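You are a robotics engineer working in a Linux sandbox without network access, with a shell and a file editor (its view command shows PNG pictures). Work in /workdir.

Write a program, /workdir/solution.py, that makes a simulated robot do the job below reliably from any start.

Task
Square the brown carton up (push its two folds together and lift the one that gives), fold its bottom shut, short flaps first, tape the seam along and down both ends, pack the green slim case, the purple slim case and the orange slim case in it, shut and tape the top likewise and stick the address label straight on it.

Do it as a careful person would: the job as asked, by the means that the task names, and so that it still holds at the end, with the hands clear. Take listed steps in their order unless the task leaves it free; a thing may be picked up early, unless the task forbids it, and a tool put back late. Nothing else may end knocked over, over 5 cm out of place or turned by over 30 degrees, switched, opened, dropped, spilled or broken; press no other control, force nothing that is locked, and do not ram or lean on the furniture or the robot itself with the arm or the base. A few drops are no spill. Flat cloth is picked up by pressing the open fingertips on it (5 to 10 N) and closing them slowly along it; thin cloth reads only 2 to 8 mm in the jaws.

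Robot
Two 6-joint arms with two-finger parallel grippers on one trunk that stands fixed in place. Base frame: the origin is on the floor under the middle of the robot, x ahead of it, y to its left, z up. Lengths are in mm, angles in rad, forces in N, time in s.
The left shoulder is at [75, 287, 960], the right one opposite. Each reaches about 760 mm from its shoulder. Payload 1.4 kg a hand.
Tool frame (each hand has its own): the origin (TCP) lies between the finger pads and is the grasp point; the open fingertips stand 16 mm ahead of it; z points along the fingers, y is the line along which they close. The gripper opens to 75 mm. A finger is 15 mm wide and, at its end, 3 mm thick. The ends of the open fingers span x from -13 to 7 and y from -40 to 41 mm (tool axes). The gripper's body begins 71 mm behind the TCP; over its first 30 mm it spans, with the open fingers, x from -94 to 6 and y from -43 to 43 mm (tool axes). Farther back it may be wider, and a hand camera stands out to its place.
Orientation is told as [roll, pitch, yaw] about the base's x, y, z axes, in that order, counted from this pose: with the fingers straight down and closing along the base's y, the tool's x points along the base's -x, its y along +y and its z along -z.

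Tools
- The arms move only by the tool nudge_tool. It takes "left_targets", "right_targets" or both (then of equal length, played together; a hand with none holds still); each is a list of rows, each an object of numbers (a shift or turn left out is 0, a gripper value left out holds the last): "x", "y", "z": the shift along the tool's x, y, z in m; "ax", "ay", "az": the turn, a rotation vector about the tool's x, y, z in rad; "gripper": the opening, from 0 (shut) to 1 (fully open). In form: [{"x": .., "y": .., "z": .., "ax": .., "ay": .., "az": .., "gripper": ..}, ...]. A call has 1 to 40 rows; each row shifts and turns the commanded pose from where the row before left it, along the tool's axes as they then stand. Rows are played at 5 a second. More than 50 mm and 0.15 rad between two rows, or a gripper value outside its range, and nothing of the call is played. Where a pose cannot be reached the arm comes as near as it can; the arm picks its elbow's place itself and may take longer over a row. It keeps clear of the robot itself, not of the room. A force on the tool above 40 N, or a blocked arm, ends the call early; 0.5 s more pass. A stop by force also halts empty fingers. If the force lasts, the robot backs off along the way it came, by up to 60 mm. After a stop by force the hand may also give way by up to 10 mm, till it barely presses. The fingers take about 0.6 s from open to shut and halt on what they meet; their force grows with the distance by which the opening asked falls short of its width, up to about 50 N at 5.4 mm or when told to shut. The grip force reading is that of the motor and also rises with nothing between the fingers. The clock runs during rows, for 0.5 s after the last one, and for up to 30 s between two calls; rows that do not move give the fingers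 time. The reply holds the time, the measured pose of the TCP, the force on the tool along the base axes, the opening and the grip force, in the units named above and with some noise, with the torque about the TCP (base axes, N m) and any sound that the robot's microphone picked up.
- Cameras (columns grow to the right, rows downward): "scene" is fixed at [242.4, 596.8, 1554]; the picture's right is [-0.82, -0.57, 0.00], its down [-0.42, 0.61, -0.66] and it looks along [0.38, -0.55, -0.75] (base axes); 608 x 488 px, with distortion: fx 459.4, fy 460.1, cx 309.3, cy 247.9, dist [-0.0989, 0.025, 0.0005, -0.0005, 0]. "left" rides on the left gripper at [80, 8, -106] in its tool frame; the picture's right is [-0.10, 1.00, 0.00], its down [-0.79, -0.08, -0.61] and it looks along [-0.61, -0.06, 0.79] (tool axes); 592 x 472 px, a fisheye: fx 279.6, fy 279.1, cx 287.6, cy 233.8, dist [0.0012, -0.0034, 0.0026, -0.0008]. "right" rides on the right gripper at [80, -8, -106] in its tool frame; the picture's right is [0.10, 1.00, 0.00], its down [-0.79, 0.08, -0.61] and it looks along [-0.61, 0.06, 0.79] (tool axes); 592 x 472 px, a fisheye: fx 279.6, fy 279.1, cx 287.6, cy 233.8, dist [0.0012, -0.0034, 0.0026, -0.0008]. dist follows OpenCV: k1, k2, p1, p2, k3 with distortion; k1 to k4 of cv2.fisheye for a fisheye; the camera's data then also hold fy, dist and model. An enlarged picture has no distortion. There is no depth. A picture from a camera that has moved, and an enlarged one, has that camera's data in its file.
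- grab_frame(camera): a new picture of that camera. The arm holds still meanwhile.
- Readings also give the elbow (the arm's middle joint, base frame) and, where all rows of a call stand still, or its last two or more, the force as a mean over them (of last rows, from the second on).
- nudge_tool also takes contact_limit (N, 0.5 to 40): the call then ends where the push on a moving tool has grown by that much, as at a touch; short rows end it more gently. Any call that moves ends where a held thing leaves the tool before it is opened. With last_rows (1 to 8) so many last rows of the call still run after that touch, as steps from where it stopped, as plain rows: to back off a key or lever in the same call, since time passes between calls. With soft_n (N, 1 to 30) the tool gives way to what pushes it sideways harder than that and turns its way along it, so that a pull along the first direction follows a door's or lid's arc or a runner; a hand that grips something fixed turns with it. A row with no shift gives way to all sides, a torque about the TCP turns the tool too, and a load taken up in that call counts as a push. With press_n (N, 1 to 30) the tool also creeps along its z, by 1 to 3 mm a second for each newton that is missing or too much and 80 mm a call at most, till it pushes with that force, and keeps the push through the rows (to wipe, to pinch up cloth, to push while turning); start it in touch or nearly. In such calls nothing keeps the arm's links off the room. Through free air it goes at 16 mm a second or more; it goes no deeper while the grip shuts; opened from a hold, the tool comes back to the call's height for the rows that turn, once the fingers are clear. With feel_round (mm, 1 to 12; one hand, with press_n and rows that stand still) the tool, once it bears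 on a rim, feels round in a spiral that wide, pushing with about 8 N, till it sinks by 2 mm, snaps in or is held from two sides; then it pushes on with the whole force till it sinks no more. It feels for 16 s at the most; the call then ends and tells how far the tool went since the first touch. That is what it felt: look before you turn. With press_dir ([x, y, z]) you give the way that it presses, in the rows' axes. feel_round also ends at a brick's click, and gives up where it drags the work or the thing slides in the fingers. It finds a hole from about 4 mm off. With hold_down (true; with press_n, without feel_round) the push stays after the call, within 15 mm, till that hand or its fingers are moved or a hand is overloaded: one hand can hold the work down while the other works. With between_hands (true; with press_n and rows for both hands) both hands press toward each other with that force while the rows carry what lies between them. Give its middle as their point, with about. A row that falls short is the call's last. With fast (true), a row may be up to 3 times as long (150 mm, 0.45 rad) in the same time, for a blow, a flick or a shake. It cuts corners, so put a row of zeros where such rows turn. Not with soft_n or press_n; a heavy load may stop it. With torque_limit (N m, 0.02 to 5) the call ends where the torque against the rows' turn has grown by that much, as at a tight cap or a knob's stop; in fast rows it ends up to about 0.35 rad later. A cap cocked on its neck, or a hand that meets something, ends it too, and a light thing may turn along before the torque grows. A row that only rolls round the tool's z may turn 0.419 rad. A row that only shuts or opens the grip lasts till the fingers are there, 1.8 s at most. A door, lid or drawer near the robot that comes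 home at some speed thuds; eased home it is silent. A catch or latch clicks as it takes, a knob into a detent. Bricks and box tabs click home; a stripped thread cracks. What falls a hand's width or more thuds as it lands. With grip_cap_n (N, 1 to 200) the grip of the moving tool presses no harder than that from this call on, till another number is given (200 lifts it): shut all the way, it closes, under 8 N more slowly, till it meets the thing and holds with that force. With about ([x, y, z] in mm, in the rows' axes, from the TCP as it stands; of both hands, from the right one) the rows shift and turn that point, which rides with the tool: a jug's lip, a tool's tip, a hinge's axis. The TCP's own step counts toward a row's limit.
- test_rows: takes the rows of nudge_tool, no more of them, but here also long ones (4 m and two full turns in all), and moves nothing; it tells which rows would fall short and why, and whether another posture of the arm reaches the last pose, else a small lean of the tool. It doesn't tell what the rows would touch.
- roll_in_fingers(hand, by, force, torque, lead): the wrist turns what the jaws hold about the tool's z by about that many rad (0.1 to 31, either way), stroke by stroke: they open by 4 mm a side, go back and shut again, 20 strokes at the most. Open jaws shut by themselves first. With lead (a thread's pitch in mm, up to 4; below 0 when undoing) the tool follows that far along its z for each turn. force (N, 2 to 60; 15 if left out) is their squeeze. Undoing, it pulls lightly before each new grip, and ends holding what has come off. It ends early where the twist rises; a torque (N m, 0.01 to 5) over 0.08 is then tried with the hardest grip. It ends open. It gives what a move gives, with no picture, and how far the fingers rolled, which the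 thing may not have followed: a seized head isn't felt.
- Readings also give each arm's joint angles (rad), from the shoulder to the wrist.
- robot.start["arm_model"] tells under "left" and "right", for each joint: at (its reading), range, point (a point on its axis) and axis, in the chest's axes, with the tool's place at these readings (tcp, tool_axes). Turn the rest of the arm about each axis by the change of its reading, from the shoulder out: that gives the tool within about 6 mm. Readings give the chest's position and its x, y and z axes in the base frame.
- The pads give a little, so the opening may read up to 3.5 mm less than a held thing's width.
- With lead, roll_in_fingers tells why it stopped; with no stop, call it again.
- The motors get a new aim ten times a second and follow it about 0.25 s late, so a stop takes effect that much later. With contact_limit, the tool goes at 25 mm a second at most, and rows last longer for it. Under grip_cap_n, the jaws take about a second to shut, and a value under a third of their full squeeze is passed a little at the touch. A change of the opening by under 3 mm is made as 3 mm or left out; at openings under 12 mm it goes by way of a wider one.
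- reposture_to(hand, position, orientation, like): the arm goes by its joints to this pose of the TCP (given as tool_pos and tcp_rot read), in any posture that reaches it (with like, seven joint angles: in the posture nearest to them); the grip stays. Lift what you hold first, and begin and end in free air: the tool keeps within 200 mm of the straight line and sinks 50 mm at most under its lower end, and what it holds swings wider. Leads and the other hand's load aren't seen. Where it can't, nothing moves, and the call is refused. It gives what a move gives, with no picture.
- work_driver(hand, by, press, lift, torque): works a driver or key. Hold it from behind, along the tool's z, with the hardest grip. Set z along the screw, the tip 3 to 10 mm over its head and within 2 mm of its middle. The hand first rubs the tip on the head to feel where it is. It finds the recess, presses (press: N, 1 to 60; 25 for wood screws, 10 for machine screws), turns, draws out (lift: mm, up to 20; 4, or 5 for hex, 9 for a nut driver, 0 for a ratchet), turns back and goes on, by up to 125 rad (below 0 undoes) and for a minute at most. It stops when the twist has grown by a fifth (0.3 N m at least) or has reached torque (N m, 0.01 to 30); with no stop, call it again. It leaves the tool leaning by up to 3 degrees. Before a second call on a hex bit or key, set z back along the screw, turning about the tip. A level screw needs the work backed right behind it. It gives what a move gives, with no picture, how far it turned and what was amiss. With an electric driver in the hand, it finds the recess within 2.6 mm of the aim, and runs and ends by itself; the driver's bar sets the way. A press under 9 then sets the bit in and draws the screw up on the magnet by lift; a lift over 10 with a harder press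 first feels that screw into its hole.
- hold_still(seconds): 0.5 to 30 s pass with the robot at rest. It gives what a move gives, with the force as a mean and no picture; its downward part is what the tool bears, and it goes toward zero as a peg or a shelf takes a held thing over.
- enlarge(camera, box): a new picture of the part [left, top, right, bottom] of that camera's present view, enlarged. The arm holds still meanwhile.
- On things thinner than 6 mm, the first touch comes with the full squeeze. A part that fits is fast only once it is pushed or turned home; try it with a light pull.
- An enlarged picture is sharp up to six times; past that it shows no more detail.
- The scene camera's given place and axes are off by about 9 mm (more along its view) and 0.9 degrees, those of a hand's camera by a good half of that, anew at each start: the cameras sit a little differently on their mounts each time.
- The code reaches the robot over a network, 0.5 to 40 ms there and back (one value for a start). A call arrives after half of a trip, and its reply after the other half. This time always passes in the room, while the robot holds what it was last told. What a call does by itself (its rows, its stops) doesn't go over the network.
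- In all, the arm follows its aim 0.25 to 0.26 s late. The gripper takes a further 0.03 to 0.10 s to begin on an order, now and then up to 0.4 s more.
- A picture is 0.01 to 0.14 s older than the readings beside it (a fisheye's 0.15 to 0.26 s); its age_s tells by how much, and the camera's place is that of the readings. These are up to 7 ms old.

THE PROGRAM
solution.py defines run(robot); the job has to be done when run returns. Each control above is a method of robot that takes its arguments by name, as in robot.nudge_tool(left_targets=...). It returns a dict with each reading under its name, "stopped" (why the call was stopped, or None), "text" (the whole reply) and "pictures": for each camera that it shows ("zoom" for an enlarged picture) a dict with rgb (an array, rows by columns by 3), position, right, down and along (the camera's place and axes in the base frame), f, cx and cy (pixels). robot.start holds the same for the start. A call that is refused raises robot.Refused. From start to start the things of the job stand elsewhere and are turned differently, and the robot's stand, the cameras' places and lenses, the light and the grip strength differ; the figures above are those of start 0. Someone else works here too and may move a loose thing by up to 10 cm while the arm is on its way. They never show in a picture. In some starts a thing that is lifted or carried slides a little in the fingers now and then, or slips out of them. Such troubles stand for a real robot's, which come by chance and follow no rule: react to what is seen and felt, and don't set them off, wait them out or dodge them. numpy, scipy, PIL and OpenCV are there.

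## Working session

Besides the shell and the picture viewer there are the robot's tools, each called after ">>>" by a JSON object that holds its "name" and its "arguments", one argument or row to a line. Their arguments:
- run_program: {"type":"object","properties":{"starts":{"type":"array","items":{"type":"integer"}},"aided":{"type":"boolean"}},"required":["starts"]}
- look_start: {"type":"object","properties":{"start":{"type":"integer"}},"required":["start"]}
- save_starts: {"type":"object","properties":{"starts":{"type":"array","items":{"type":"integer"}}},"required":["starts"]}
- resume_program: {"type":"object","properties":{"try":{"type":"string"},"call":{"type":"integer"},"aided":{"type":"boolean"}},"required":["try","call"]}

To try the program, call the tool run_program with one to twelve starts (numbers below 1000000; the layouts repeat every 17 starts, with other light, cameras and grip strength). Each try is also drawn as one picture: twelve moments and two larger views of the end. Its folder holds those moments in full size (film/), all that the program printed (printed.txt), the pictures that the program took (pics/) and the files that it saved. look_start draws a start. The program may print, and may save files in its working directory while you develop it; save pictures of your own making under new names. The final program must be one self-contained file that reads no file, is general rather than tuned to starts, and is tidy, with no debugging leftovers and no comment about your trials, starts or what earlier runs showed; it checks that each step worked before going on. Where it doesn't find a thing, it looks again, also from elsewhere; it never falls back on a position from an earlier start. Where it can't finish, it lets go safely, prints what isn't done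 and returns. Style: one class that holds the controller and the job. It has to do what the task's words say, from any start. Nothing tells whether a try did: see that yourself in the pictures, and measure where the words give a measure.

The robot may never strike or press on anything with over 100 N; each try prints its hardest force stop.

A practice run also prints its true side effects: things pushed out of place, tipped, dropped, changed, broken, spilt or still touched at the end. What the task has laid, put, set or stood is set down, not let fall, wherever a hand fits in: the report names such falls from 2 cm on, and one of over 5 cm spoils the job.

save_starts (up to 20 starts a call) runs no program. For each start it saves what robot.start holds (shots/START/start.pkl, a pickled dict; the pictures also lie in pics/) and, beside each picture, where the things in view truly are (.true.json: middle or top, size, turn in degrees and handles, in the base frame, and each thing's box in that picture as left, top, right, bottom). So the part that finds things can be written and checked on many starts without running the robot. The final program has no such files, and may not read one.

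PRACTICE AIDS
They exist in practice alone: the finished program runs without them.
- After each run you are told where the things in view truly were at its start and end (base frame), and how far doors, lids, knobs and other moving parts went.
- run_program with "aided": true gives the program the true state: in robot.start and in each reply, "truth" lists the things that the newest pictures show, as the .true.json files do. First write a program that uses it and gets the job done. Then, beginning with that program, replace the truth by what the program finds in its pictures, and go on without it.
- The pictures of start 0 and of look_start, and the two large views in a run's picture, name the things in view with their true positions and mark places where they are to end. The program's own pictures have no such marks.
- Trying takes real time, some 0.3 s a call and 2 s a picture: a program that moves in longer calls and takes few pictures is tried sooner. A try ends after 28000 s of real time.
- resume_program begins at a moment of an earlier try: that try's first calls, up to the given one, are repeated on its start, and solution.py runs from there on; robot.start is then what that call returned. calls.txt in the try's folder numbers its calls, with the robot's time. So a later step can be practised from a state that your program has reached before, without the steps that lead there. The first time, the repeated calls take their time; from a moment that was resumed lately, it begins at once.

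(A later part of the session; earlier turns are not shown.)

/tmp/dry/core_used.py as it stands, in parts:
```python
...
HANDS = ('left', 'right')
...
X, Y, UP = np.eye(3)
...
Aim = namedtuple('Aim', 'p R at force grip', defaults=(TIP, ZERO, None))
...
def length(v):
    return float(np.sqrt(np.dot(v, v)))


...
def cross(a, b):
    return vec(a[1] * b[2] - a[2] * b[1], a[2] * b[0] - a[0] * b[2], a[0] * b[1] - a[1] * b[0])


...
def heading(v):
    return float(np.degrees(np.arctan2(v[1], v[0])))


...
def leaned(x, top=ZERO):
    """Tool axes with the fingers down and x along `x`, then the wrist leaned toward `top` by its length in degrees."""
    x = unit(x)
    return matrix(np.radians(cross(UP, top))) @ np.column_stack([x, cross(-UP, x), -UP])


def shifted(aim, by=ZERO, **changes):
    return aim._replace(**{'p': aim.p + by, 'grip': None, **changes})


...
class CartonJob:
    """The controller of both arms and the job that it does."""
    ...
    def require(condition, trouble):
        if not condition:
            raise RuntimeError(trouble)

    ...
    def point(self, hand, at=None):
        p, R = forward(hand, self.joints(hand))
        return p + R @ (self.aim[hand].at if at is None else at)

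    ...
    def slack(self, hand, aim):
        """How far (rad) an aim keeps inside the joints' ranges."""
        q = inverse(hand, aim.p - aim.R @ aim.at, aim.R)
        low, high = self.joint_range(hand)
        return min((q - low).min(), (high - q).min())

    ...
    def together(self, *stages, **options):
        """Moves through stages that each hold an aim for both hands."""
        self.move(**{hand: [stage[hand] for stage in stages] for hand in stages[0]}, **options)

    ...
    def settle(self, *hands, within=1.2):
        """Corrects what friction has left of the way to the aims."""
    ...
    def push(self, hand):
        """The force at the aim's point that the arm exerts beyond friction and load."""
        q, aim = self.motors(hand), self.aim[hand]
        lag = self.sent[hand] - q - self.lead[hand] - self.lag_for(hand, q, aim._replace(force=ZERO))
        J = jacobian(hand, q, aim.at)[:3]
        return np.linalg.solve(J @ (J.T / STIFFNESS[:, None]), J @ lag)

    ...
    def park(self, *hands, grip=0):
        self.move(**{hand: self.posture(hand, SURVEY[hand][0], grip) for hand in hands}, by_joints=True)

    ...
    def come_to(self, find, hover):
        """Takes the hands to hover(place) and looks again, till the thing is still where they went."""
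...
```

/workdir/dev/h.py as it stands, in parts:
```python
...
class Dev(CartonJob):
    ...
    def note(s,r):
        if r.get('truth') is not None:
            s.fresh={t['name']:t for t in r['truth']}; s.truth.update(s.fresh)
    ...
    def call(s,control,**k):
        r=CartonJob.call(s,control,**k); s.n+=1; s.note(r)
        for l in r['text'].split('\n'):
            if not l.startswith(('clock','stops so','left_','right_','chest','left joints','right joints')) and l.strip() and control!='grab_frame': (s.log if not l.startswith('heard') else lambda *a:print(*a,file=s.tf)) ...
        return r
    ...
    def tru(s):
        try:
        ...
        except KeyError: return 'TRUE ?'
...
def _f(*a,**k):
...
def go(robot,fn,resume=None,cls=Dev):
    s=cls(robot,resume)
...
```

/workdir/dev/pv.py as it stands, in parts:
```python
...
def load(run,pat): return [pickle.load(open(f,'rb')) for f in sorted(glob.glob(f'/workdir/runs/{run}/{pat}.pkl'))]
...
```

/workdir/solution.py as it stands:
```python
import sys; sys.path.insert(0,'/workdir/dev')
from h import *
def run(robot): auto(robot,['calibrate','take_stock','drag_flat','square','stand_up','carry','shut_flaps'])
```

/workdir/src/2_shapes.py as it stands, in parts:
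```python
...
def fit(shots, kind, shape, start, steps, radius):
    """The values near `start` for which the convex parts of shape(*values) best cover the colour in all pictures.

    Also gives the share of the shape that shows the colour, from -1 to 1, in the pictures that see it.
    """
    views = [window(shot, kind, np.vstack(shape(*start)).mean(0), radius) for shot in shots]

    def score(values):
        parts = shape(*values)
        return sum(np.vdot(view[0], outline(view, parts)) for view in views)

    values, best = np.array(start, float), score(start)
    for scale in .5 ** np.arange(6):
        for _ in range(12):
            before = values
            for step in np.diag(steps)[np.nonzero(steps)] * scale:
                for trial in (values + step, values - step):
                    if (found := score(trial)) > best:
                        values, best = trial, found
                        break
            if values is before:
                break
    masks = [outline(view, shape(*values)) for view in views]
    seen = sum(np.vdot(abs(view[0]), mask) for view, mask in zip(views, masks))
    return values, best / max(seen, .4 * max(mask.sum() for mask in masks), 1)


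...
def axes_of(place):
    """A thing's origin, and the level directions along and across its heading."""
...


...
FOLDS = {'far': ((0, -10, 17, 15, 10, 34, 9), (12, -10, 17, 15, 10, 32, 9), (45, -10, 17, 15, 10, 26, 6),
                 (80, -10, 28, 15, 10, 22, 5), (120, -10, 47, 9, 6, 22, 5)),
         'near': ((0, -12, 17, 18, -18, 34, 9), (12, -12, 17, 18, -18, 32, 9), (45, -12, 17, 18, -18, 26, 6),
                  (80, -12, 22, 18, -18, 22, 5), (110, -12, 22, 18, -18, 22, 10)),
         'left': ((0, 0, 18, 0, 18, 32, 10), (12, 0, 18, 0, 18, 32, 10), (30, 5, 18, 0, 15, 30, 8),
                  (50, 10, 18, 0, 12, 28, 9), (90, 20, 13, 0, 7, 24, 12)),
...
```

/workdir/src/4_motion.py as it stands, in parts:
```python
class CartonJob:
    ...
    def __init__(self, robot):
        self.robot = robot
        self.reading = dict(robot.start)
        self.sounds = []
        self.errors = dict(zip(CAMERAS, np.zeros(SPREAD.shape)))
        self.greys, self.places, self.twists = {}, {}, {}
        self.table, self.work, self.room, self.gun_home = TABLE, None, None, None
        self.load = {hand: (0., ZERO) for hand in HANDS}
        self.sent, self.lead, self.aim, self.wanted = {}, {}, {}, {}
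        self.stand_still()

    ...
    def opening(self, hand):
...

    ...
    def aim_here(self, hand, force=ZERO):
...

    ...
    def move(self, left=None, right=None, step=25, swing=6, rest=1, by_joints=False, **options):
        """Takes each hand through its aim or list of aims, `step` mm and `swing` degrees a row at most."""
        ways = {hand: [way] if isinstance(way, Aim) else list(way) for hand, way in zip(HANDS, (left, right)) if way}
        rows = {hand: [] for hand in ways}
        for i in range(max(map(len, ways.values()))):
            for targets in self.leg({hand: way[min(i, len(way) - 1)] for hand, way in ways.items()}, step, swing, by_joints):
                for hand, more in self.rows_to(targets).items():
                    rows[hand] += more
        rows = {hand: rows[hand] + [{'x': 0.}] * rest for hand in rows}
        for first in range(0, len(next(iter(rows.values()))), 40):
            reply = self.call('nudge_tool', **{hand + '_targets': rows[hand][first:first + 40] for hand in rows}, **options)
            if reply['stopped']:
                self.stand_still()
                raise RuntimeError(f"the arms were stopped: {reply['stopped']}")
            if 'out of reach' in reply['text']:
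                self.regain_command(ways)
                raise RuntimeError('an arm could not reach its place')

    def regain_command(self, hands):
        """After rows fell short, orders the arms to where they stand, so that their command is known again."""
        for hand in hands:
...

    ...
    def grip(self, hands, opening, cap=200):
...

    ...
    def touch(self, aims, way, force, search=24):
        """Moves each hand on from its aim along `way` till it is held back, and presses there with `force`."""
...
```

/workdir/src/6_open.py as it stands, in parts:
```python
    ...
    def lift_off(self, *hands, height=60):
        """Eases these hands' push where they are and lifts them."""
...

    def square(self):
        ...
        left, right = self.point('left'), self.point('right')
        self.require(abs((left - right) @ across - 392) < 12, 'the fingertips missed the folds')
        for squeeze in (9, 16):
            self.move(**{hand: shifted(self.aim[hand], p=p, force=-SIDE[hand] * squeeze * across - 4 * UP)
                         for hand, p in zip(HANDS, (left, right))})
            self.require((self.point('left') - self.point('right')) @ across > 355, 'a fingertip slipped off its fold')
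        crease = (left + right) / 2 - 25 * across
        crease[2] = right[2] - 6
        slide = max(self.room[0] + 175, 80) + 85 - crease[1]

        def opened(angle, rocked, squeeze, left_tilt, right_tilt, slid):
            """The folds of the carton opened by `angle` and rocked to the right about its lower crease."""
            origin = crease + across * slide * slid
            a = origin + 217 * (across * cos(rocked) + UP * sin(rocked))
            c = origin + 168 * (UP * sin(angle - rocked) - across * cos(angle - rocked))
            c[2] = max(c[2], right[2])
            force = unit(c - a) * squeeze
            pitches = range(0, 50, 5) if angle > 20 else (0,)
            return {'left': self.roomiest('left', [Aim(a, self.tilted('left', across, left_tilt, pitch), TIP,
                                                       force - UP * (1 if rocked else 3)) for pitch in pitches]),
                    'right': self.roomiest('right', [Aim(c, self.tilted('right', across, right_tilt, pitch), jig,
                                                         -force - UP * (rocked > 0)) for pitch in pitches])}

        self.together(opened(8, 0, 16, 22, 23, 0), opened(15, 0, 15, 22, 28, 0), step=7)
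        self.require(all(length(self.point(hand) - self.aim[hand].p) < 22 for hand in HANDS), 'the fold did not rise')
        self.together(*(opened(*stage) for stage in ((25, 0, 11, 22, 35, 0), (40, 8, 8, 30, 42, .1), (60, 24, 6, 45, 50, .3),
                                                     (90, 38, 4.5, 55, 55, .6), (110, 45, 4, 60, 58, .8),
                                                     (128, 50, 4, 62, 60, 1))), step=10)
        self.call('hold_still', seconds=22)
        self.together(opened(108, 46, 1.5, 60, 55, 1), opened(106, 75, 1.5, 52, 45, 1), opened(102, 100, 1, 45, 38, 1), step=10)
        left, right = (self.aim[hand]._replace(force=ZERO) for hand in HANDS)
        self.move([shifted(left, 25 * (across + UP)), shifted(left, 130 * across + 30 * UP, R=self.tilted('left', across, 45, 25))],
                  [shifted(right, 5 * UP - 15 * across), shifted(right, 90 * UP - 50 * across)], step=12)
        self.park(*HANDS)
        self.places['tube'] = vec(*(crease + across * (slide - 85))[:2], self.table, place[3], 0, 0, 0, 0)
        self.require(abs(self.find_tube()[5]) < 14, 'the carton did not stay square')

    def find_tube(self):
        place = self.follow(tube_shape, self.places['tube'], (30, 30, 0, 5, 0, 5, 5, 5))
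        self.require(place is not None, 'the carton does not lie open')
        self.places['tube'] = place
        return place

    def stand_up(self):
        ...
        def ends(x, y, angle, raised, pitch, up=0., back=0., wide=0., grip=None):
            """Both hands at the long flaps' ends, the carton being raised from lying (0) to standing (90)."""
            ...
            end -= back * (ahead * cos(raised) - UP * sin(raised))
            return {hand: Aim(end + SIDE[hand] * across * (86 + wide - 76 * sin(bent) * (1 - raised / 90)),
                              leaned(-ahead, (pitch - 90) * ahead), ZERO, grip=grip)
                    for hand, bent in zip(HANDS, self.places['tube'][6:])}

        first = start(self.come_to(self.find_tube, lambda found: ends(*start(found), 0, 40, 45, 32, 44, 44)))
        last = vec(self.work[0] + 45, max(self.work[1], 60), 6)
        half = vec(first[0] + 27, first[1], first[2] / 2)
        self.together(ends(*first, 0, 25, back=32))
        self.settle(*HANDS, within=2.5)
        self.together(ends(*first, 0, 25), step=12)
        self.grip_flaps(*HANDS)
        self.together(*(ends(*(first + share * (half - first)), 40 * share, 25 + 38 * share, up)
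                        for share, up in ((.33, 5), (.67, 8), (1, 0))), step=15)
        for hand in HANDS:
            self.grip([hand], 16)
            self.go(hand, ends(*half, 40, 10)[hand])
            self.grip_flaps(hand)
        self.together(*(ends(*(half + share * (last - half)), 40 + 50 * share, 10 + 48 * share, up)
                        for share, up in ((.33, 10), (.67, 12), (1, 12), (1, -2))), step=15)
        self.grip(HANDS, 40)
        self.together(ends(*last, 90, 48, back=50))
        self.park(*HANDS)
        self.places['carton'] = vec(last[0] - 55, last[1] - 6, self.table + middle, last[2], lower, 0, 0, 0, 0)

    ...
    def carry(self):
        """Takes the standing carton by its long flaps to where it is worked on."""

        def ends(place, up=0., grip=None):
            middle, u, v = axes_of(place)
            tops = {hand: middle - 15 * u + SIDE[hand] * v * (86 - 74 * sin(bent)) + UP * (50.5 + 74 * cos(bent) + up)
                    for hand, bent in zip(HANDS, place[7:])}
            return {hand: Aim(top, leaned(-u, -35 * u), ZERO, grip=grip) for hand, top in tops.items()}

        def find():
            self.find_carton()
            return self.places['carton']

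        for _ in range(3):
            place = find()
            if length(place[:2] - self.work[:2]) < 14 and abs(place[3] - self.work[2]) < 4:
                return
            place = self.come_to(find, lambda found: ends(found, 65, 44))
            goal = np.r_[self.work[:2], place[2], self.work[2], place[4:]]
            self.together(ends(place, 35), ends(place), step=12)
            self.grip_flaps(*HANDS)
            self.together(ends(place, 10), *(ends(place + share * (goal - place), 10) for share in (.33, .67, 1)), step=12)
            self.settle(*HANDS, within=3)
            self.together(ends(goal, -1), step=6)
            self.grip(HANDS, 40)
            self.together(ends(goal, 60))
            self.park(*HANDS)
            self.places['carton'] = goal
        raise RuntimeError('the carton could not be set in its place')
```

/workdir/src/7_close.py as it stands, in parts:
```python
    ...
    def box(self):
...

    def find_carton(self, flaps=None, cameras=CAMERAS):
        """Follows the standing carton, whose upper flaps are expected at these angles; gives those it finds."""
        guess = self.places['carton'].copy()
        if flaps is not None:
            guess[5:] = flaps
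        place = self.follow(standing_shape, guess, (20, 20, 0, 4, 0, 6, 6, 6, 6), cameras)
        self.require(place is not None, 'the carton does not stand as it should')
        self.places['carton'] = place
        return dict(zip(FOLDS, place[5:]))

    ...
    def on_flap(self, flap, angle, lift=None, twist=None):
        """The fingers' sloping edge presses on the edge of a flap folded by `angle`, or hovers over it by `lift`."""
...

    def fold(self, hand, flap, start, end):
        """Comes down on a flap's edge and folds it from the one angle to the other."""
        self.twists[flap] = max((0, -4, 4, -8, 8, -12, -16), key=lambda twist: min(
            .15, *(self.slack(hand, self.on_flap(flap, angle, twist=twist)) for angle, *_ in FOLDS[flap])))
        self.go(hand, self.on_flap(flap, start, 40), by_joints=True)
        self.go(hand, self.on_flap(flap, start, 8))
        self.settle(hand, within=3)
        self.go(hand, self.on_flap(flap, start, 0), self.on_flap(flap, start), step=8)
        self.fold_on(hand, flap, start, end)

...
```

```bash
cd /workdir && dev/L
```

```text
--- 070_start13
CK 55 calibrate TRUE [510,147,747,-12] B l0 r-0 f0 b0 sq2 T l0 r-0 f0 b t90
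CK 58 take_stock TRUE [510,147,747,-12] B l0 r-0 f0 b0 sq2 T l0 r-0 f0 b t90
CK 93 drag_flat TRUE [453,189,747,-1] B l0 r-0 f0 b0 sq2 T l0 r-0 f0 b t158
EXC RuntimeError('the fold did not rise') ['main:90', 'square:919', 'require:501']
--- 070_start4
CK 55 calibrate TRUE [435,150,747,0] B l0 r-0 f0 b0 sq2 T l0 r-0 f0 b t91
CK 58 take_stock TRUE [435,150,747,0] B l0 r-0 f0 b0 sq2 T l0 r-0 f0 b t91
CK 77 drag_flat TRUE [442,168,747,-1] B l0 r-0 f0 b0 sq2 T l0 r-0 f0 b t137
CK 101 square TRUE [445,78,854,0] B l0 r0 f0 b0 sq89 T l0 r-0 f0 b0 t197
CK 124 stand_up TRUE [419,56,876,4] B l1 r0 f-1 b-0 sq88 T l0 r1 f-0 b0 t240
CK 148 carry TRUE [398,43,876,34] B l1 r0 f-0 b1 sq89 T l0 r1 f1 b0 t267
EXC ValueError('Number of samples, -1, must be non-negative.') ['main:90', 'shut_flaps:1069', 'fold:1054', 'fold_on:1057', 'linspace:124']
```

```bash
cd /workdir && cat > dev/T <<'EOF'
#!/bin/bash
# trace of run $1 from call $2 (to $3)
awk -v a=$2 -v b=${3:-99999} '/^#/{n=substr($1,2)+0} n>=a&&n<=b' /workdir/runs/$1*/trace.txt | grep -v "settle:" | sed -E 's/ t[0-9]+ ([a-z_]+):[0-9]+[^ ]* / \1 /; s/_shape//' | cut -c1-150
EOF
chmod +x dev/T; dev/T 070_start13 92; dev/T 070_start4 124
```

```text
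#97 come_to l p[450,401,807] e[-2,-3,1] r[0,0,0] F[0,0,0] g0 m0.29
#97 come_to r p[456,-12,813] e[0,1,-1] r[0,0,0] F[0,0,0] g19 m0.58
spot flat carton [450,196,735,0] d[-2,7,1] q0.94
#101 square l p[452,403,747] e[3,-1,2] r[0,-1,0] F[0,0,0] g0 m0.46
#101 square r p[451,-13,755] e[-1,-1,1] r[0,0,0] F[0,0,0] g19 m0.76
#104 touch l p[449,406,735] e[1,2,3] r[0,0,0] F[0,0,-1] g0 m0.49
#104 touch r p[452,-12,742] e[0,0,2] r[0,0,0] F[0,0,-1] g19 m0.78
#105 touch l p[450,406,735] e[2,2,8] r[0,-1,0] F[0,-1,-3] g0 m0.50
#105 touch r p[452,-12,741] e[1,0,6] r[0,0,0] F[0,1,-2] g19 m0.78
#106 touch l p[449,406,735] e[0,2,0] r[0,0,0] F[0,0,-3] g0 m0.49
#106 touch r p[454,-11,742] e[2,1,1] r[0,0,0] F[0,0,-3] g19 m0.78
#107 square l p[451,395,734] e[2,5,-1] r[0,0,0] F[0,-5,-3] g0 m0.52
#107 square r p[451,1,741] e[0,-1,-1] r[-1,0,0] F[0,4,-3] g19 m0.74
#108 square l p[451,397,733] e[0,2,-1] r[1,0,0] F[0,-9,-4] g0 m0.50
#108 square r p[451,-1,741] e[0,-2,0] r[-1,0,0] F[0,9,-4] g19 m0.74
#109 square l p[451,399,733] e[0,4,-1] r[2,0,-1] F[0,-17,-4] g0 m0.50
#109 square r p[449,-2,740] e[-2,-3,-2] r[-2,0,0] F[0,17,-4] g18 m0.74
#110 square l p[450,399,732] e[1,9,-3] r[2,0,-1] F[0,-16,-1] g0 m0.52
#110 square r p[450,-1,759] e[-2,-12,-19] r[-5,0,0] F[0,15,2] g18 m0.76
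== EXC RuntimeError('the fold did not rise') ['main:90', 'square:919', 'require:501']
#124 park l p[230,365,1002] e[-1,0,5] r[1,0,0] F[2,0,-4] g0 m0.43
#124 park r p[265,-255,1025] e[-1,2,3] r[0,0,0] F[1,0,-2] g0 m0.34
== CK 124 stand_up TRUE [419,56,876,4] B l1 r0 f-1 b-0 sq88 T l0 r1 f-0 b0 t240
follow standing [414,55,874,5,0,2,80,-2,3] q0.95 l0.013 TRUE [419,56,876,4] B l1 r0 f-1 b-0 sq88 T l0 r1 f-0 b0
follow standing [417,56,874,5,0,4,129,-4,2] q0.96 l0.013 TRUE [419,56,876,4] B l1 r0 f-1 b-0 sq88 T l0 r1 f-0 b0
#131 come_to l p[397,145,1061] e[4,-1,-3] r[0,1,0] F[-1,0,1] g44 m0.44
#131 come_to r p[409,-26,1066] e[1,1,3] r[1,0,0] F[0,0,-1] g44 m0.32
follow standing [415,56,874,6,0,4,153,2,0] q0.99 l0.012 TRUE [419,56,876,4] B l1 r0 f-1 b-0 sq88 T l0 r1 f-0 b0
#135 carry l p[392,140,997] e[0,2,-1] r[0,1,0] F[0,0,0] g44 m0.69
#135 carry r p[409,-28,995] e[0,3,-4] r[0,1,0] F[-1,-1,1] g44 m0.62
#136 grip_flaps l p[393,142,997] e[0,4,-1] r[1,0,1] F[0,-1,0] g3 m0.69
#136 grip_flaps r p[410,-30,996] e[1,1,-3] r[-1,0,1] F[-1,0,1] g3 m0.62
#137 carry l p[335,109,1008] e[-2,3,-1] r[0,1,0] F[0,0,0] g3 m0.21
#137 carry r p[431,-35,1005] e[-2,-2,-3] r[-1,1,0] F[0,0,0] g3 m0.69
#142 carry l p[334,108,1000] e[-3,2,2] r[0,1,0] F[1,0,-1] g3 m0.26
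#142 carry r p[434,-35,997] e[0,-2,0] r[-1,1,1] F[0,0,0] g3 m0.74
#143 carry l p[338,100,999] e[2,-6,2] r[-2,0,-1] F[0,1,-1] g40 m0.26
#143 carry r p[438,-30,1000] e[5,3,2] r[1,0,1] F[-1,-1,0] g40 m0.74
#144 carry l p[334,104,1057] e[-2,-2,-1] r[-1,1,0] F[1,0,0] g40 m0.00
#144 carry r p[435,-32,1061] e[2,0,3] r[0,0,1] F[0,0,-1] g40 m0.47
#145 park l p[232,365,1002] e[1,0,5] r[0,-1,0] F[1,0,-3] g0 m0.43
#145 park r p[266,-256,1023] e[0,1,1] r[0,0,0] F[0,0,-1] g0 m0.34
follow standing [397,39,874,35,0,8,153,0,7] q0.95 l0.025 TRUE [398,43,876,34] B l1 r0 f-0 b1 sq89 T l0 r1 f1 b0
== CK 148 carry TRUE [398,43,876,34] B l1 r0 f-0 b1 sq89 T l0 r1 f1 b0 t267
follow standing [397,40,874,35,0,8,153,1,7] q0.95 l0.026 TRUE [398,43,876,34] B l1 r0 f-0 b1 sq89 T l0 r1 f1 b0
#152 fold l p[492,125,1036] e[-2,-1,-1] r[0,1,0] F[0,0,0] g0 m0.04
#153 fold l p[494,127,1002] e[0,2,-3] r[1,1,0] F[0,0,1] g0 m0.20
#155 fold l p[497,125,1004] e[3,-1,7] r[-1,-2,0] F[0,0,-10] g0 m0.23
#156 fold_on l p[409,74,871] e[-11,3,-11] r[0,3,0] F[1,0,-2] g0 m0.43
#158 shut_flaps l p[343,54,1050] e[3,3,1] r[0,1,0] F[-1,-1,0] g0 m0.39
follow standing [407,52,874,34,0,52,153,0,4] q0.97 l0.039 TRUE [412,53,876,31] B l52 r0 f-0 b1 sq88 T l0 r1 f1 b0
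#162 fold l p[359,4,886] e[0,3,0] r[0,0,0] F[0,-1,0] g0 m0.72
#163 fold l p[355,-1,865] e[-4,-1,10] r[-2,2,0] F[1,-2,-3] g0 m0.75
#168 fold l p[344,-7,862] e[-15,-7,15] r[-3,5,1] F[2,-1,-13] g0 m0.75
== EXC ValueError('Number of samples, -1, must be non-negative.') ['main:90', 'shut_flaps:1069', 'fold:1054', 'fold_on:1057', 'linspace:124']
```

```bash
cd /workdir && python3 - <<'EOF'
p='/workdir/src/6_open.py'
s=open(p).read()
s=s.replace("""        self.together(opened(8, 0, 16, 22, 23, 0), opened(15, 0, 15, 22, 28, 0), step=7)
        self.require(all(length(self.point(hand) - self.aim[hand].p) < 22 for hand in HANDS), 'the fold did not rise')
        self.together(*(opened(*stage) for stage in ((25, 0, 11, 22, 35, 0), (40, 8, 8, 30, 42, .1), (60, 24, 6, 45, 50, .3),
                                                     (90, 38, 4.5, 55, 55, .6), (110, 45, 4, 60, 58, .8),
                                                     (128, 50, 4, 62, 60, 1))), step=10)
""","""        self.together(opened(8, 0, 16, 22, 23, 0), opened(15, 0, 15, 22, 28, 0), opened(25, 0, 12, 22, 35, 0), step=7)
        self.require(self.point('right')[2] > right[2] + 25 and min(length(self.push(hand)) for hand in HANDS) > 5,
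                     'the fold did not rise')
        self.together(*(opened(*stage) for stage in ((40, 8, 8, 30, 42, .1), (60, 24, 6, 45, 50, .3), (90, 38, 4.5, 55, 55, .6),
                                                     (110, 45, 4, 60, 58, .8), (128, 50, 4, 62, 60, 1))), step=10)
""")
s=s.replace('''        def find():
            self.find_carton()
            return self.places['carton']

        for _ in range(3):
            place = find()''','''        for _ in range(3):
            place = self.find_carton()''').replace("self.come_to(find, lambda found: ends(found, 65, 44))","self.come_to(self.find_carton, lambda found: ends(found, 65, 44))")
open(p,'w').write(s)
p='/workdir/src/7_close.py'
s=open(p).read()
s=s.replace('''whose upper flaps are expected at these angles; gives those it finds."""''','''whose upper flaps are expected at these angles."""''')
s=s.replace("(20, 20, 0, 4, 0, 6, 6, 6, 6)","(20, 20, 0, 4, 0, 0, 0, 4, 4)").replace("return dict(zip(FOLDS, place[5:]))","return place")
a=s.index("    def fold(self")
s=s[:a]+'''    def fold(self, hand, flap, end):
        """Comes down on a flap's edge and folds it to this angle."""
        self.twists[flap] = max((0, -4, 4, -8, 8, -12, -16), key=lambda twist: min(
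            .15, *(self.slack(hand, self.on_flap(flap, angle, twist=twist)) for angle, *_ in FOLDS[flap])))
        self.go(hand, self.on_flap(flap, 0, 40), by_joints=True)
        self.go(hand, self.on_flap(flap, 0, 8))
        self.settle(hand, within=3)
        self.go(hand, self.on_flap(flap, 0, 0), self.on_flap(flap, 0), step=8)
        self.fold_on(hand, flap, 0, end)

    def fold_on(self, hand, flap, start, end):
        self.go(hand, *(self.on_flap(flap, angle) for angle in np.linspace(start, end, (end - start) // 12 + 2)[1:]), step=8)
        self.require(self.point(hand)[2] < self.aim[hand].p[2] + 16, f'the {flap} flap did not fold')

    def shut_flaps(self):
        """Folds the short flaps and then the long ones; the right hand stays on the seam."""
        left, right = self.find_carton()[7:]
        self.fold('left', 'far', 110)
        self.call('hold_still', seconds=10)
        middle, u, v = self.box()
        self.go('left', *(self.on_flap('far', angle, 8) for angle in (95, 80, 60)),
                Aim(middle + 175 * UP + 40 * (v - u), leaned(v, 25 * v - 20 * u)))
        self.find_carton((62, 0, left, right))
        self.fold('left', 'near', 105)
        self.find_carton((105, 125, left, right), ('scene', 'right'))
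        self.fold('right', 'right', 44)
        middle, u, v = self.box()
        self.go('left', self.on_flap('near', 95, 8), self.on_flap('near', 60, 15),
                Aim(middle + 175 * UP + 60 * v - 50 * u, leaned(-u, 25 * v - 20 * u)))
        self.park('left')
        self.fold_on('right', 'right', 44, 88)
        self.go('right', self.on_flap('right', 60, 15), self.on_flap('right', 30, 30))
        self.find_carton((86, 88, left, 45))
        self.fold('right', 'left', 90)
        self.find_carton((90, 90, 90, 85), ('scene', 'left'))
'''
open(p,'w').write(s)
p='/workdir/src/2_shapes.py'
s=open(p).read()
s=s.replace("if (found := score(trial)) > best:","if (found := score(trial)) > best + 30 * scale:")
open(p,'w').write(s)
EOF
cat >> dev/h.py <<'EOF'
def _fo(s,hand,flap,a,b,_f=CartonJob.fold_on):
    try: _f(s,hand,flap,a,b)
    finally:
        if s.truth: s.note(s.call('grab_frame',camera='scene')); print('   ',flap,b,'tw',s.twists[flap],s.tru(),file=s.tf)
Dev.fold_on=_fo
EOF
sed -i "s/'carry','shut_flaps'\]/'carry','shut_flaps'],redo=0/" solution.py
```

```text
(no output)
```

>>> {"name": "resume_program", "arguments": {
  "try": "070_start4",
  "call": 124,
  "aided": true
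}}

```text
start 4: the program ran to its end; ended at 351 s after 70 calls; force stops 0; side effects: parcel front bottom is still touched; parcel back bottom is still touched; picture: runs/071_start4/film.png
truly, at the start (base frame, mm): brown carton middle [435.0, 235.0, 742.0], turned -90.0 degrees; green slim case middle [317.0, -175.0, 759.0], turned -90.0 degrees; brown carton inside top [390.0, 235.0, 828.0], turned -90.0 degrees; purple slim case middle [401.0, -175.0, 759.0], turned -90.0 degrees; orange slim case middle [485.0, -175.0, 759.0], turned -90.0 degrees; address label middle [605.0, -180.0, 815.0], turned -90.0 degrees; brown carton right bottom flap middle [345.0, 40.0, 745.0], turned to -0.0 degrees (shut 90.0, open 0.0); brown carton back bottom flap middle [341.0, 65.0, 752.0], turned to 0.0 degrees (shut 90.0, open 0.0); brown carton back wall middle [435.0, 65.0, 752.0], turned to 178.0 degrees (shut 90.0, open 0.0); brown carton front bottom flap middle [341.0, 235.0, 742.0], turned to 0.0 degrees (shut 90.0, open 0.0); brown carton left bottom flap middle [345.0, 260.0, 749.0], turned to 0.0 degrees (shut 90.0, open 0.0); brown carton back top flap middle [529.0, 65.0, 752.0], turned to 0.0 degrees (shut 90.0, open 0.0); brown carton left wall middle [435.0, 260.0, 749.0], turned to 2.0 degrees (shut 90.0, open 0.0); label feeder middle [631.0, -180.0, 777.0], turned -90.0 degrees; brown carton front top flap middle [529.0, 235.0, 742.0], turned to 0.0 degrees (shut 90.0, open 0.0); brown carton left top flap middle [525.0, 260.0, 749.0], turned to 0.0 degrees (shut 90.0, open 0.0)
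truly, at the end (base frame, mm): brown carton middle [375.0, 104.0, 876.0], turned -146.0 degrees; green slim case middle [317.0, -175.0, 759.0], turned -90.0 degrees; brown carton inside top [424.0, 32.0, 920.0], turned -146.0 degrees; purple slim case middle [401.0, -175.0, 759.0], turned -90.0 degrees; orange slim case middle [485.0, -175.0, 759.0], turned -90.0 degrees; address label middle [605.0, -180.0, 815.0], turned -90.0 degrees; brown carton front bottom flap middle [399.0, 69.0, 930.0], turned to 85.5 degrees (shut 90.0, open 0.0); brown carton left bottom flap middle [480.0, 71.0, 923.0], turned to 89.5 degrees (shut 90.0, open 0.0); brown carton right bottom flap middle [367.0, -7.0, 923.0], turned to 89.4 degrees (shut 90.0, open 0.0); brown carton back bottom flap middle [448.0, -5.0, 935.0], turned to 78.4 degrees (shut 90.0, open 0.0); brown carton left wall middle [516.0, 95.0, 876.0], turned to 89.6 degrees (shut 90.0, open 0.0); brown carton right wall middle [331.0, -31.0, 876.0], turned to 89.6 degrees (shut 90.0, open 0.0); brown carton back wall middle [472.0, -40.0, 875.0], turned to 90.4 degrees (shut 90.0, open 0.0); brown carton front top flap middle [373.0, 108.0, 783.0], turned to -4.6 degrees (shut 90.0, open 0.0); brown carton left top flap middle [516.0, 96.0, 786.0], turned to 0.0 degrees (shut 90.0, open 0.0); brown carton right top flap middle [331.0, -30.0, 786.0], turned to 1.2 degrees (shut 90.0, open 0.0)
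truly, parts that move: brown carton right bottom flap turns from 90 (shut) to 0 (open) degrees: -0 at the start, -0 to 123.3 on the way, 89.4 at the end; brown carton back bottom flap turns from 90 (shut) to 0 (open) degrees: 0 at the start, -0.4 to 89.2 on the way, 78.4 at the end; brown carton back wall turns from 90 (shut) to 0 (open) degrees: 178 at the start, 45.2 to 178 on the way, 90.4 at the end; brown carton front bottom flap turns from 90 (shut) to 0 (open) degrees: 0 at the start, -0.7 to 85.5 on the way, 85.5 at the end; brown carton left bottom flap turns from 90 (shut) to 0 (open) degrees: 0 at the start, 0 to 121.1 on the way, 89.5 at the end; brown carton back top flap turns from 90 (shut) to 0 (open) degrees: 0 at the start, -1.7 to 3.8 on the way, 1.2 at the end; brown carton left wall turns from 90 (shut) to 0 (open) degrees: 2 at the start, 2 to 134.8 on the way, 89.6 at the end; brown carton front top flap turns from 90 (shut) to 0 (open) degrees: 0 at the start, -4.6 to 3.9 on the way, -4.6 at the end
```

>>> {"name": "resume_program", "arguments": {
  "try": "070_start13",
  "call": 93,
  "aided": true
}}

```text
start 13: the program ran to its end; ended at 226 s after 34 calls; force stops 0; side effects: none; picture: runs/072_start13/film.png
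truly, at the start (base frame, mm): brown carton middle [527.0, 230.0, 742.0], turned -101.0 degrees; green slim case middle [343.0, -290.0, 759.0], turned 97.0 degrees; brown carton inside top [483.0, 239.0, 828.0], turned -101.0 degrees; purple slim case middle [433.0, -161.0, 759.0], turned -79.0 degrees; orange slim case middle [541.0, -141.0, 759.0], turned -85.0 degrees; address label middle [626.0, -148.0, 815.0], turned -90.0 degrees; brown carton back bottom flap middle [401.0, 82.0, 752.0], turned to 0.0 degrees (shut 90.0, open 0.0); brown carton right bottom flap middle [400.0, 57.0, 745.0], turned to -0.0 degrees (shut 90.0, open 0.0); brown carton front bottom flap middle [435.0, 249.0, 742.0], turned to 0.0 degrees (shut 90.0, open 0.0); brown carton left bottom flap middle [443.0, 272.0, 749.0], turned to 0.0 degrees (shut 90.0, open 0.0); brown carton back wall middle [493.0, 63.0, 752.0], turned to 178.0 degrees (shut 90.0, open 0.0); brown carton right wall middle [488.0, 39.0, 745.0], turned to 2.0 degrees (shut 90.0, open 0.0); brown carton left wall middle [531.0, 255.0, 749.0], turned to 2.0 degrees (shut 90.0, open 0.0); brown carton back top flap middle [585.0, 45.0, 752.0], turned to 0.0 degrees (shut 90.0, open 0.0); brown carton front top flap middle [618.0, 212.0, 742.0], turned to 0.0 degrees (shut 90.0, open 0.0); brown carton left top flap middle [620.0, 237.0, 749.0], turned to 0.0 degrees (shut 90.0, open 0.0)
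truly, at the end (base frame, mm): brown carton middle [456.0, 203.0, 853.0], turned -90.0 degrees; green slim case middle [343.0, -290.0, 759.0], turned 97.0 degrees; brown carton inside top [411.0, 116.0, 859.0], turned -90.0 degrees; purple slim case middle [433.0, -161.0, 759.0], turned -79.0 degrees; orange slim case middle [541.0, -141.0, 759.0], turned -85.0 degrees; address label middle [626.0, -148.0, 815.0], turned -90.0 degrees; brown carton front bottom flap middle [362.0, 203.0, 853.0], turned to 0.4 degrees (shut 90.0, open 0.0); brown carton back bottom flap middle [361.0, 29.0, 854.0], turned to 0.0 degrees (shut 90.0, open 0.0); brown carton left bottom flap middle [365.0, 124.0, 965.0], turned to 0.0 degrees (shut 90.0, open 0.0); brown carton back wall middle [455.0, 29.0, 854.0], turned to 93.9 degrees (shut 90.0, open 0.0); brown carton left wall middle [455.0, 123.0, 965.0], turned to 86.1 degrees (shut 90.0, open 0.0); brown carton right bottom flap middle [365.0, 109.0, 742.0], turned to 0.1 degrees (shut 90.0, open 0.0); brown carton right wall middle [455.0, 108.0, 742.0], turned to 86.1 degrees (shut 90.0, open 0.0); brown carton front top flap middle [549.0, 203.0, 853.0], turned to 0.0 degrees (shut 90.0, open 0.0); brown carton back top flap middle [549.0, 29.0, 854.0], turned to 0.0 degrees (shut 90.0, open 0.0); brown carton left top flap middle [545.0, 123.0, 965.0], turned to 0.0 degrees (shut 90.0, open 0.0)
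truly, parts that move: brown carton back bottom flap turns from 90 (shut) to 0 (open) degrees: 0 at the start, 0 to 0 on the way, 0 at the end; brown carton right bottom flap turns from 90 (shut) to 0 (open) degrees: -0 at the start, -0 to 0.1 on the way, 0.1 at the end; brown carton front bottom flap turns from 90 (shut) to 0 (open) degrees: 0 at the start, 0 to 0.4 on the way, 0.4 at the end; brown carton left bottom flap turns from 90 (shut) to 0 (open) degrees: 0 at the start, 0 to 0 on the way, 0 at the end; brown carton back wall turns from 90 (shut) to 0 (open) degrees: 178 at the start, 45 to 178 on the way, 93.9 at the end; brown carton right wall turns from 90 (shut) to 0 (open) degrees: 2 at the start, 2 to 135 on the way, 86.1 at the end; brown carton left wall turns from 90 (shut) to 0 (open) degrees: 2 at the start, 2 to 135 on the way, 86.1 at the end; brown carton back top flap turns from 90 (shut) to 0 (open) degrees: 0 at the start, 0 to 0 on the way, 0 at the end
EXC RuntimeError('an arm could not reach its place')
```

```bash
cd /workdir && dev/L 2; dev/T 071 148 | grep -v "^#.*\(park\|come_to\)"
```

```text
--- 071_start4
resumed ('070_start4', 124) 0.42
CK 148 carry TRUE [404,48,876,34] B l1 r0 f0 b1 sq89 T l0 r1 f1 b0 t267
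CK 194 shut_flaps TRUE [424,32,876,34] B l90 r89 f86 b78 sq90 T l0 r1 f-5 b1 t351
--- 072_start13
resumed ('070_start13', 93) 0.53
CK 117 square TRUE [455,116,854,0] B l0 r0 f0 b0 sq86 T l0 r-0 f0 b0 t218
 #125>> left hand out of reach, approached as far as the arm can: row 3 (row 3: the arm would meet the robot's body; short by 4.0 mm and 0.017 rad)
 #125>> right hand out of reach, approached as far as the arm can: row 3 (row 3: the arm would meet the robot's body; short by 4.0 mm and 0.017 rad)
EXC RuntimeError('an arm could not reach its place') ['main:90', 'stand_up:958', 'together:653', 'move:31', 'move:638']
#152 fold l p[511,138,1035] e[1,-1,-2] r[-1,1,0] F[0,0,0] g0 m0.07
#153 fold l p[512,140,999] e[2,1,-6] r[1,1,0] F[-1,-1,2] g0 m0.22
#155 fold l p[510,140,999] e[0,2,2] r[0,-1,0] F[0,-1,-9] g0 m0.26
#156 fold_on l p[422,87,890] e[-3,10,-7] r[1,1,1] F[0,-1,-3] g0 m0.43
    far 110 tw 0 TRUE [396,43,876,33] B l120 r0 f-0 b1 sq88 T l0 r1 f1 b0
#159 shut_flaps l p[347,59,1049] e[1,2,0] r[0,1,0] F[0,0,0] g0 m0.41
follow standing [404,47,874,32,0,62,0,-1,4] q0.96 l0.020 TRUE [407,45,876,31] B l73 r0 f-0 b1 sq88 T l0 r1 f1 b0
#163 fold l p[294,-42,1039] e[0,1,1] r[1,1,0] F[0,-1,0] g0 m0.30
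#164 fold l p[294,-44,1002] e[-1,0,-3] r[0,2,0] F[0,1,1] g0 m0.42
#167 fold l p[295,-45,1001] e[0,-2,4] r[-1,0,0] F[0,0,-9] g0 m0.46
#168 fold_on l p[368,18,890] e[-10,6,-15] r[3,2,-1] F[1,1,-5] g0 m0.56
    near 105 tw 0 TRUE [410,50,876,34] B l102 r120 f-0 b1 sq90 T l0 r1 f2 b-0
follow standing [406,49,874,34,0,105,125,1,2] q0.97 l0.021 TRUE [410,50,876,34] B l102 r120 f-0 b1 sq90 T l0 r1 f2 b-0
#172 fold r p[479,16,1053] e[1,0,-3] r[-1,1,0] F[0,0,0] g0 m0.20
#173 fold r p[481,19,1016] e[3,3,-8] r[0,1,0] F[-2,-2,1] g0 m0.35
#175 fold r p[478,17,1017] e[-1,1,2] r[0,-1,0] F[0,0,-8] g0 m0.38
#176 fold_on r p[450,62,998] e[5,-5,8] r[-1,-1,-1] F[0,3,-9] g0 m0.28
    right 44 tw -12 TRUE [408,52,876,34] B l106 r123 f-0 b34 sq90 T l0 r1 f4 b-2
#178 shut_flaps l p[332,72,1053] e[1,1,4] r[-1,0,0] F[0,-1,-1] g0 m0.47
#180 fold_on r p[429,84,921] e[1,0,-4] r[-1,0,0] F[0,-1,-5] g0 m0.23
    right 88 tw -12 TRUE [411,44,876,34] B l92 r90 f-0 b89 sq89 T l0 r1 f-0 b4
#182 shut_flaps r p[457,54,1026] e[2,1,-8] r[-1,0,0] F[-1,-1,1] g0 m0.31
follow standing [407,48,874,33,0,86,88,1,43] q0.95 l0.012 TRUE [411,48,876,34] B l86 r87 f-0 b44 sq89 T l0 r1 f0 b1
#186 fold r p[339,150,1042] e[-3,3,1] r[0,0,1] F[0,-1,0] g0 m0.13
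#187 fold r p[339,151,1003] e[-3,4,-5] r[-1,1,1] F[0,-2,1] g0 m0.30
#190 fold r p[338,147,1004] e[-3,0,3] r[0,0,0] F[1,1,-11] g0 m0.30
#191 fold_on r p[396,86,930] e[-15,8,3] r[0,2,1] F[2,-2,-12] g0 m0.21
    left 90 tw 0 TRUE [424,32,876,34] B l90 r89 f86 b78 sq90 T l0 r1 f-5 b1
follow standing [418,37,874,33,0,90,90,90,86] q0.93 l0.006 TRUE [424,32,876,34] B l90 r89 f86 b78 sq90 T l0 r1 f-5 b1
== CK 194 shut_flaps TRUE [424,32,876,34] B l90 r89 f86 b78 sq90 T l0 r1 f-5 b1 t351
```

```bash
cd /workdir
python3 - <<'EOF'
p='/workdir/src/6_open.py'
s=open(p).read()
s=s.replace("max(self.room[0] + 175, 80)","np.clip(self.room[0] + 155, 75, 110)")
s=s.replace("ends(*first, 0, 25, back=32)","ends(*first, 0, 31, back=31)").replace("ends(*first, 0, 25)","ends(*first, 0, 31)")
s=s.replace("40 * share, 25 + 38 * share","37 * share, 31 + 35 * share").replace("ends(*half, 40, 10)","ends(*half, 37, 8)").replace("40 + 50 * share, 10 + 48 * share","37 + 53 * share, 8 + 51 * share")
open(p,'w').write(s)
p='/workdir/src/4_motion.py'
s=open(p).read()
s=s.replace("""                self.regain_command(ways)
                raise RuntimeError('an arm could not reach its place')
""","""                self.regain_command(ways)
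                self.require(all(length(self.point(hand, way[-1].at) - way[-1].p) < 20 for hand, way in ways.items()),
                             'an arm could not reach its place')
                return
""")
open(p,'w').write(s)
EOF
cat > src/8_tape.py <<'EOF'

    # ---- Taping ----

    @staticmethod
    def on_handle(place, along, height=0., grip=None, head_first=True):
        """The left hand on the lying gun's handle, with its camera or its back toward the gun's head."""
        origin, ahead, _ = axes_of(place)
        return Aim(origin + along * ahead + UP * (25 + height), leaned(ahead if head_first else -ahead), ZERO, grip=grip)

    def take_gun(self, along, head_first):
        """Grips the lying gun's handle and tells where the gun lay."""

        def find():
            return np.r_[self.find('tape gun', free=('left',))[:2], self.table, self.places['tape gun'][3]]

        place = self.come_to(find, lambda found: {'left': self.on_handle(found, along, 110, 60, head_first)})
        self.go('left', self.on_handle(place, along, 35, 60, head_first))
        self.settle('left', within=2)
        self.go('left', self.on_handle(place, along, 0, 60, head_first), step=12)
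        self.settle('left', within=2)
        self.grip(['left'], 0)
        self.require(17 < self.opening('left') < 27, 'the hand missed the handle of the tape gun')
        return place

    def slide_gun(self, goal):
        """Slides the gun on the table to another place and heading."""
        for _ in range(3):
            place = self.find('tape gun')
            if length(place[:2] - goal[:2]) < 25 and abs(place[3] - goal[3]) < 10:
                return
            place = self.take_gun(20, False)
            goal = np.r_[goal[:2], self.table, goal[3]]
            self.go('left', *(self.on_handle(place + share * (goal - place), 20, 2, head_first=False) for share in (.33, .67, 1)),
                    step=12, swing=4)
            self.settle('left', within=4)
            self.let_gun_go(goal)
        raise RuntimeError('the tape gun could not be slid into place')

    def let_gun_go(self, place):
        self.places['tape gun'], self.load['left'] = place, (0., ZERO)
        self.aim_here('left')
        self.grip(['left'], 60)
        self.go('left', shifted(self.aim['left'], 110 * UP))
        self.park('left')

    def gun_rest(self):
        """Where the gun lies between uses, turned so that the left hand can take it head first."""
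        return vec(self.work[0] + 10, 335, self.table, 100)

    def turn_gun(self):
        self.slide_gun(self.gun_rest())

    def fetch_gun(self):
        place = self.take_gun(46, True)
        self.load['left'] = GUN_WEIGHT
        self.go('left', self.on_handle(place, 46, 130), step=15)

    def lay_gun_down(self):
        place = self.gun_rest()
        self.go('left', self.on_handle(place, 46, 150), by_joints=True)
        self.go('left', self.on_handle(place, 46, 25), step=15)
        self.load['left'] = 0., ZERO
        self.go('left', self.on_handle(place, 46, 0), step=6)
        self.let_gun_go(place)

    def roller(self, along, high, lean=0., force=ZERO, aside=0.):
        """The gun's roller at this place over the seam, its handle leaning ahead by `lean`."""
        middle, u, v = self.box()
        x = -UP * cos(lean) - u * sin(lean)
        return Aim(middle + along * u + aside * v + UP * (52.5 + high), np.column_stack([x, cross(-v, x), -v]), self.roller_at, force)

    def roll(self, aim, normal, force):
        """Rolls on to the aim, pressing on the face with this outward normal, while the right hand holds against it."""
        here, drag = self.point('left'), self.push('left')
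        self.require(abs((here - aim.p) @ normal) < 22, 'the roller lost the carton')
        drag = .9 * (drag - normal * (drag @ normal))
        self.aim['left'] = shifted(self.aim['left'], normal * ((here - self.aim['left'].p) @ normal))
        self.move(shifted(aim, normal * ((here - aim.p) @ normal), force=drag * min(1, 4 / length(drag)) - force * normal),
                  self.braced(.6 * force * normal), step=8, swing=3.5)

    def braced(self, against=ZERO):
        return shifted(self.aim['right'], force=self.aim['right'].force * UP + against * (1, 1, 0))

    def run_tape(self):
        """Rolls the tape up the near end, along the seam and down the far end, and cuts it there."""
        middle, u, v = self.box()
        self.go('left', self.roller(-150, 70, aside=90), by_joints=True)
        self.go('left', self.roller(-160, 10), self.roller(-150, -50))
        self.settle('left', within=2.5)
        self.touch({'left': self.roller(-132, -50)}, u, 3, 34)
        for high in (-50, -35, -16):
            self.roll(self.roller(-125, high), -u, 7)
        self.roll(self.roller(-125, -14), -u, 1)
        self.move([self.roller(-125, 40), self.roller(-97, 40)], self.braced(), step=10)
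        self.touch({'left': self.roller(-97, 22)}, -UP, 4)
        for along in (-97, -70, -45):
            self.roll(self.roller(along, 12), UP, 9)
        hold = Aim(middle + 10 * u - 66 * v + 52.5 * UP, leaned(-u, -40 * v - 15 * u))
        eased = Aim(self.point('right'), self.aim['right'].R, self.aim['right'].at, -3 * UP)
        self.go('right', eased, shifted(eased, 40 * UP - 30 * v, force=ZERO), shifted(hold, 25 * UP), step=12)
        self.touch({'right': shifted(hold, 8 * UP)}, -UP, 10)
        for along, lean in ((-20, 0), (5, 0), (30, 0), (50, 10), (65, 25), (80, 40), (92, 52), (102, 52), (108, 52)):
            self.roll(self.roller(along, 12, lean), UP, 9)
        self.go('left', self.roller(108, 14, 52), self.roller(138, 14, 52), self.roller(138, -14, 52), step=6)
        self.settle('left', within=3)
        self.touch({'left': self.roller(132, -12, 52)}, -u, 3)
        for high in (-12, -25, -40, -55, -65):
            self.roll(self.roller(125, high, 52), u, 7)
        for lean in (45, 38, 30):
            self.roll(self.roller(125, -65, lean), u, 5)
        self.move([self.roller(160, -55, 40), self.roller(175, 30, 5)], self.braced())
        self.go('left', self.roller(0, 70), self.roller(-100, 70, aside=150))
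        self.lift_off('right')
        self.park('right')
EOF
cat >> src/2_shapes.py <<'EOF'
# The tape gun in the left hand: its roller, and its weight with its centre.
ROLLER, GUN_WEIGHT = vec(186.5, 34.5, 0), (5., vec(75, -15, 0))
EOF
sed -i "s/self.table, self.work, self.room, self.gun_home = TABLE, None, None, None/self.table, self.work, self.room, self.gun_home, self.roller_at = TABLE, None, None, None, ROLLER/" src/4_motion.py
python3 - <<'EOF'
import json
for t in json.load(open('/workdir/shots/14/pics/000_scene.true.json'))['things']:
    if 'gun' in t['name']: print(t)
EOF
grep -n "tilt\|true roller" runs/06[234]*/log.txt | head -5; sed -n 1,30p runs/064_start4/log.txt | cut -c1-120
```

```text
{'name': 'red tape gun', 'centre': [525.0, 419.0, 769.0], 'size': [307.0, 125.0, 58.0], 'yaw': 17.0, 'tilt': 0, 'foot_top_z': [740.0, 798.0], 'handles': [[440.0, 376.0, 769.0]], 'box': [146, 376, 324, 455]}
runs/062_start4/log.txt:2:drag t226 [383.5 -21.5 876. ] psi 15 l 90 r 90 f 90 b 81 sq 90 tilt 90
runs/062_start4/log.txt:16:top t250 [394.5 -24.5 876. ] psi 16 l 90 r 90 f 90 b 81 sq 90 tilt 90
runs/062_start4/log.txt:20:side t256 [474.2 -73.5 881.8] psi 20 l 90 r 90 f 90 b 70 sq 88 tilt 97
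runs/063_start4/log.txt:17:top t254 [383.8 -22.5 876. ] psi 15 l 90 r 90 f 90 b 90 sq 90 tilt 90
runs/063_start4/log.txt:21:side t260 [384.  -23.5 876. ] psi 15 l 90 r 90 f 90 b 90 sq 90 tilt 90
#179 T 
180 top [89.5 -3.   1.5] F [ 0.8  0.7 -8.5] []
181 top [93.2 -1.5  1.2] F [ 1.   1.  -8.9] []
182 top [101.9  -0.1   0.9] F [ 0.8  0.7 -9.1] []
183 top [126.7   2.7 -30.8] F [-0.2 -0.2 -4.2] ['rip']
184 edge [129.4  -0.4  -2. ] F [ 0.1  0.1 -1.8] []
185 edge [133.1  -1.4  -9.3] F [ 0.1  0.3 -0.7] []
186 touch [114.9   1.3 -21. ] F [-0.9  0.2  1.9] []
187 far [110.9   0.7 -18.3] F [-6.2  0.4  3.1] ['rip']
188 far [109.4   0.4 -13. ] F [-6.8  0.4  3.1] []
189 far [108.9  -0.4 -17.9] F [-7.2  0.3  2. ] []
190 far [108.7  -1.  -26.9] F [-7.3  0.4  0.9] ['rip']
191 far [108.8  -0.7 -34.9] F [-7.4  0.3 -0.5] []
192 far [108.8  -0.2 -41.6] F [-7.6 -0.1 -2.4] []
193 far [109.    0.8 -63. ] F [-7.  -0.3 -2. ] ['rip']
194 far [108.8   0.6 -70.7] F [-7.1 -0.5 -2. ] []
195 lean [111.   -0.6 -80.2] F [-4.6  0.3  1.2] []
196 lean [112.4   2.2 -70.1] F [-5.1 -0.2  2. ] ['snap']
197 away [156.5  -2.  -45.3] F [ 0.2  0.3 -1.6] []
#198 T 
199 away [180.   -3.7  39.2] F [-0.1  0.3 -1. ] []
#200 T 
#202 T 
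all t300 [382.  -17.2 876. ] psi 16 l 90 r 90 f 90 b 90 sq 90 tilt 90
204 down [-21.6   4.9   3.2] F [-0.3  0.3 -2.8] []
205 again [-18.9   1.3   0.6] F [-0.5  0.6 -8.5] ['rip']
206 again [ 0.8 -2.2  0.5] F [ 0.3  1.5 -8.9] ['rip']
207 again [35.9  0.5  0.3] F [ 0.6  0.9 -9.5] ['rip']
208 up [43.3 -3.8 49.6] F [ 0.2 -0.4 -1.3] []
209 up [44.5 -5.  76.9] F [-0.2  1.  -0.2] []
```

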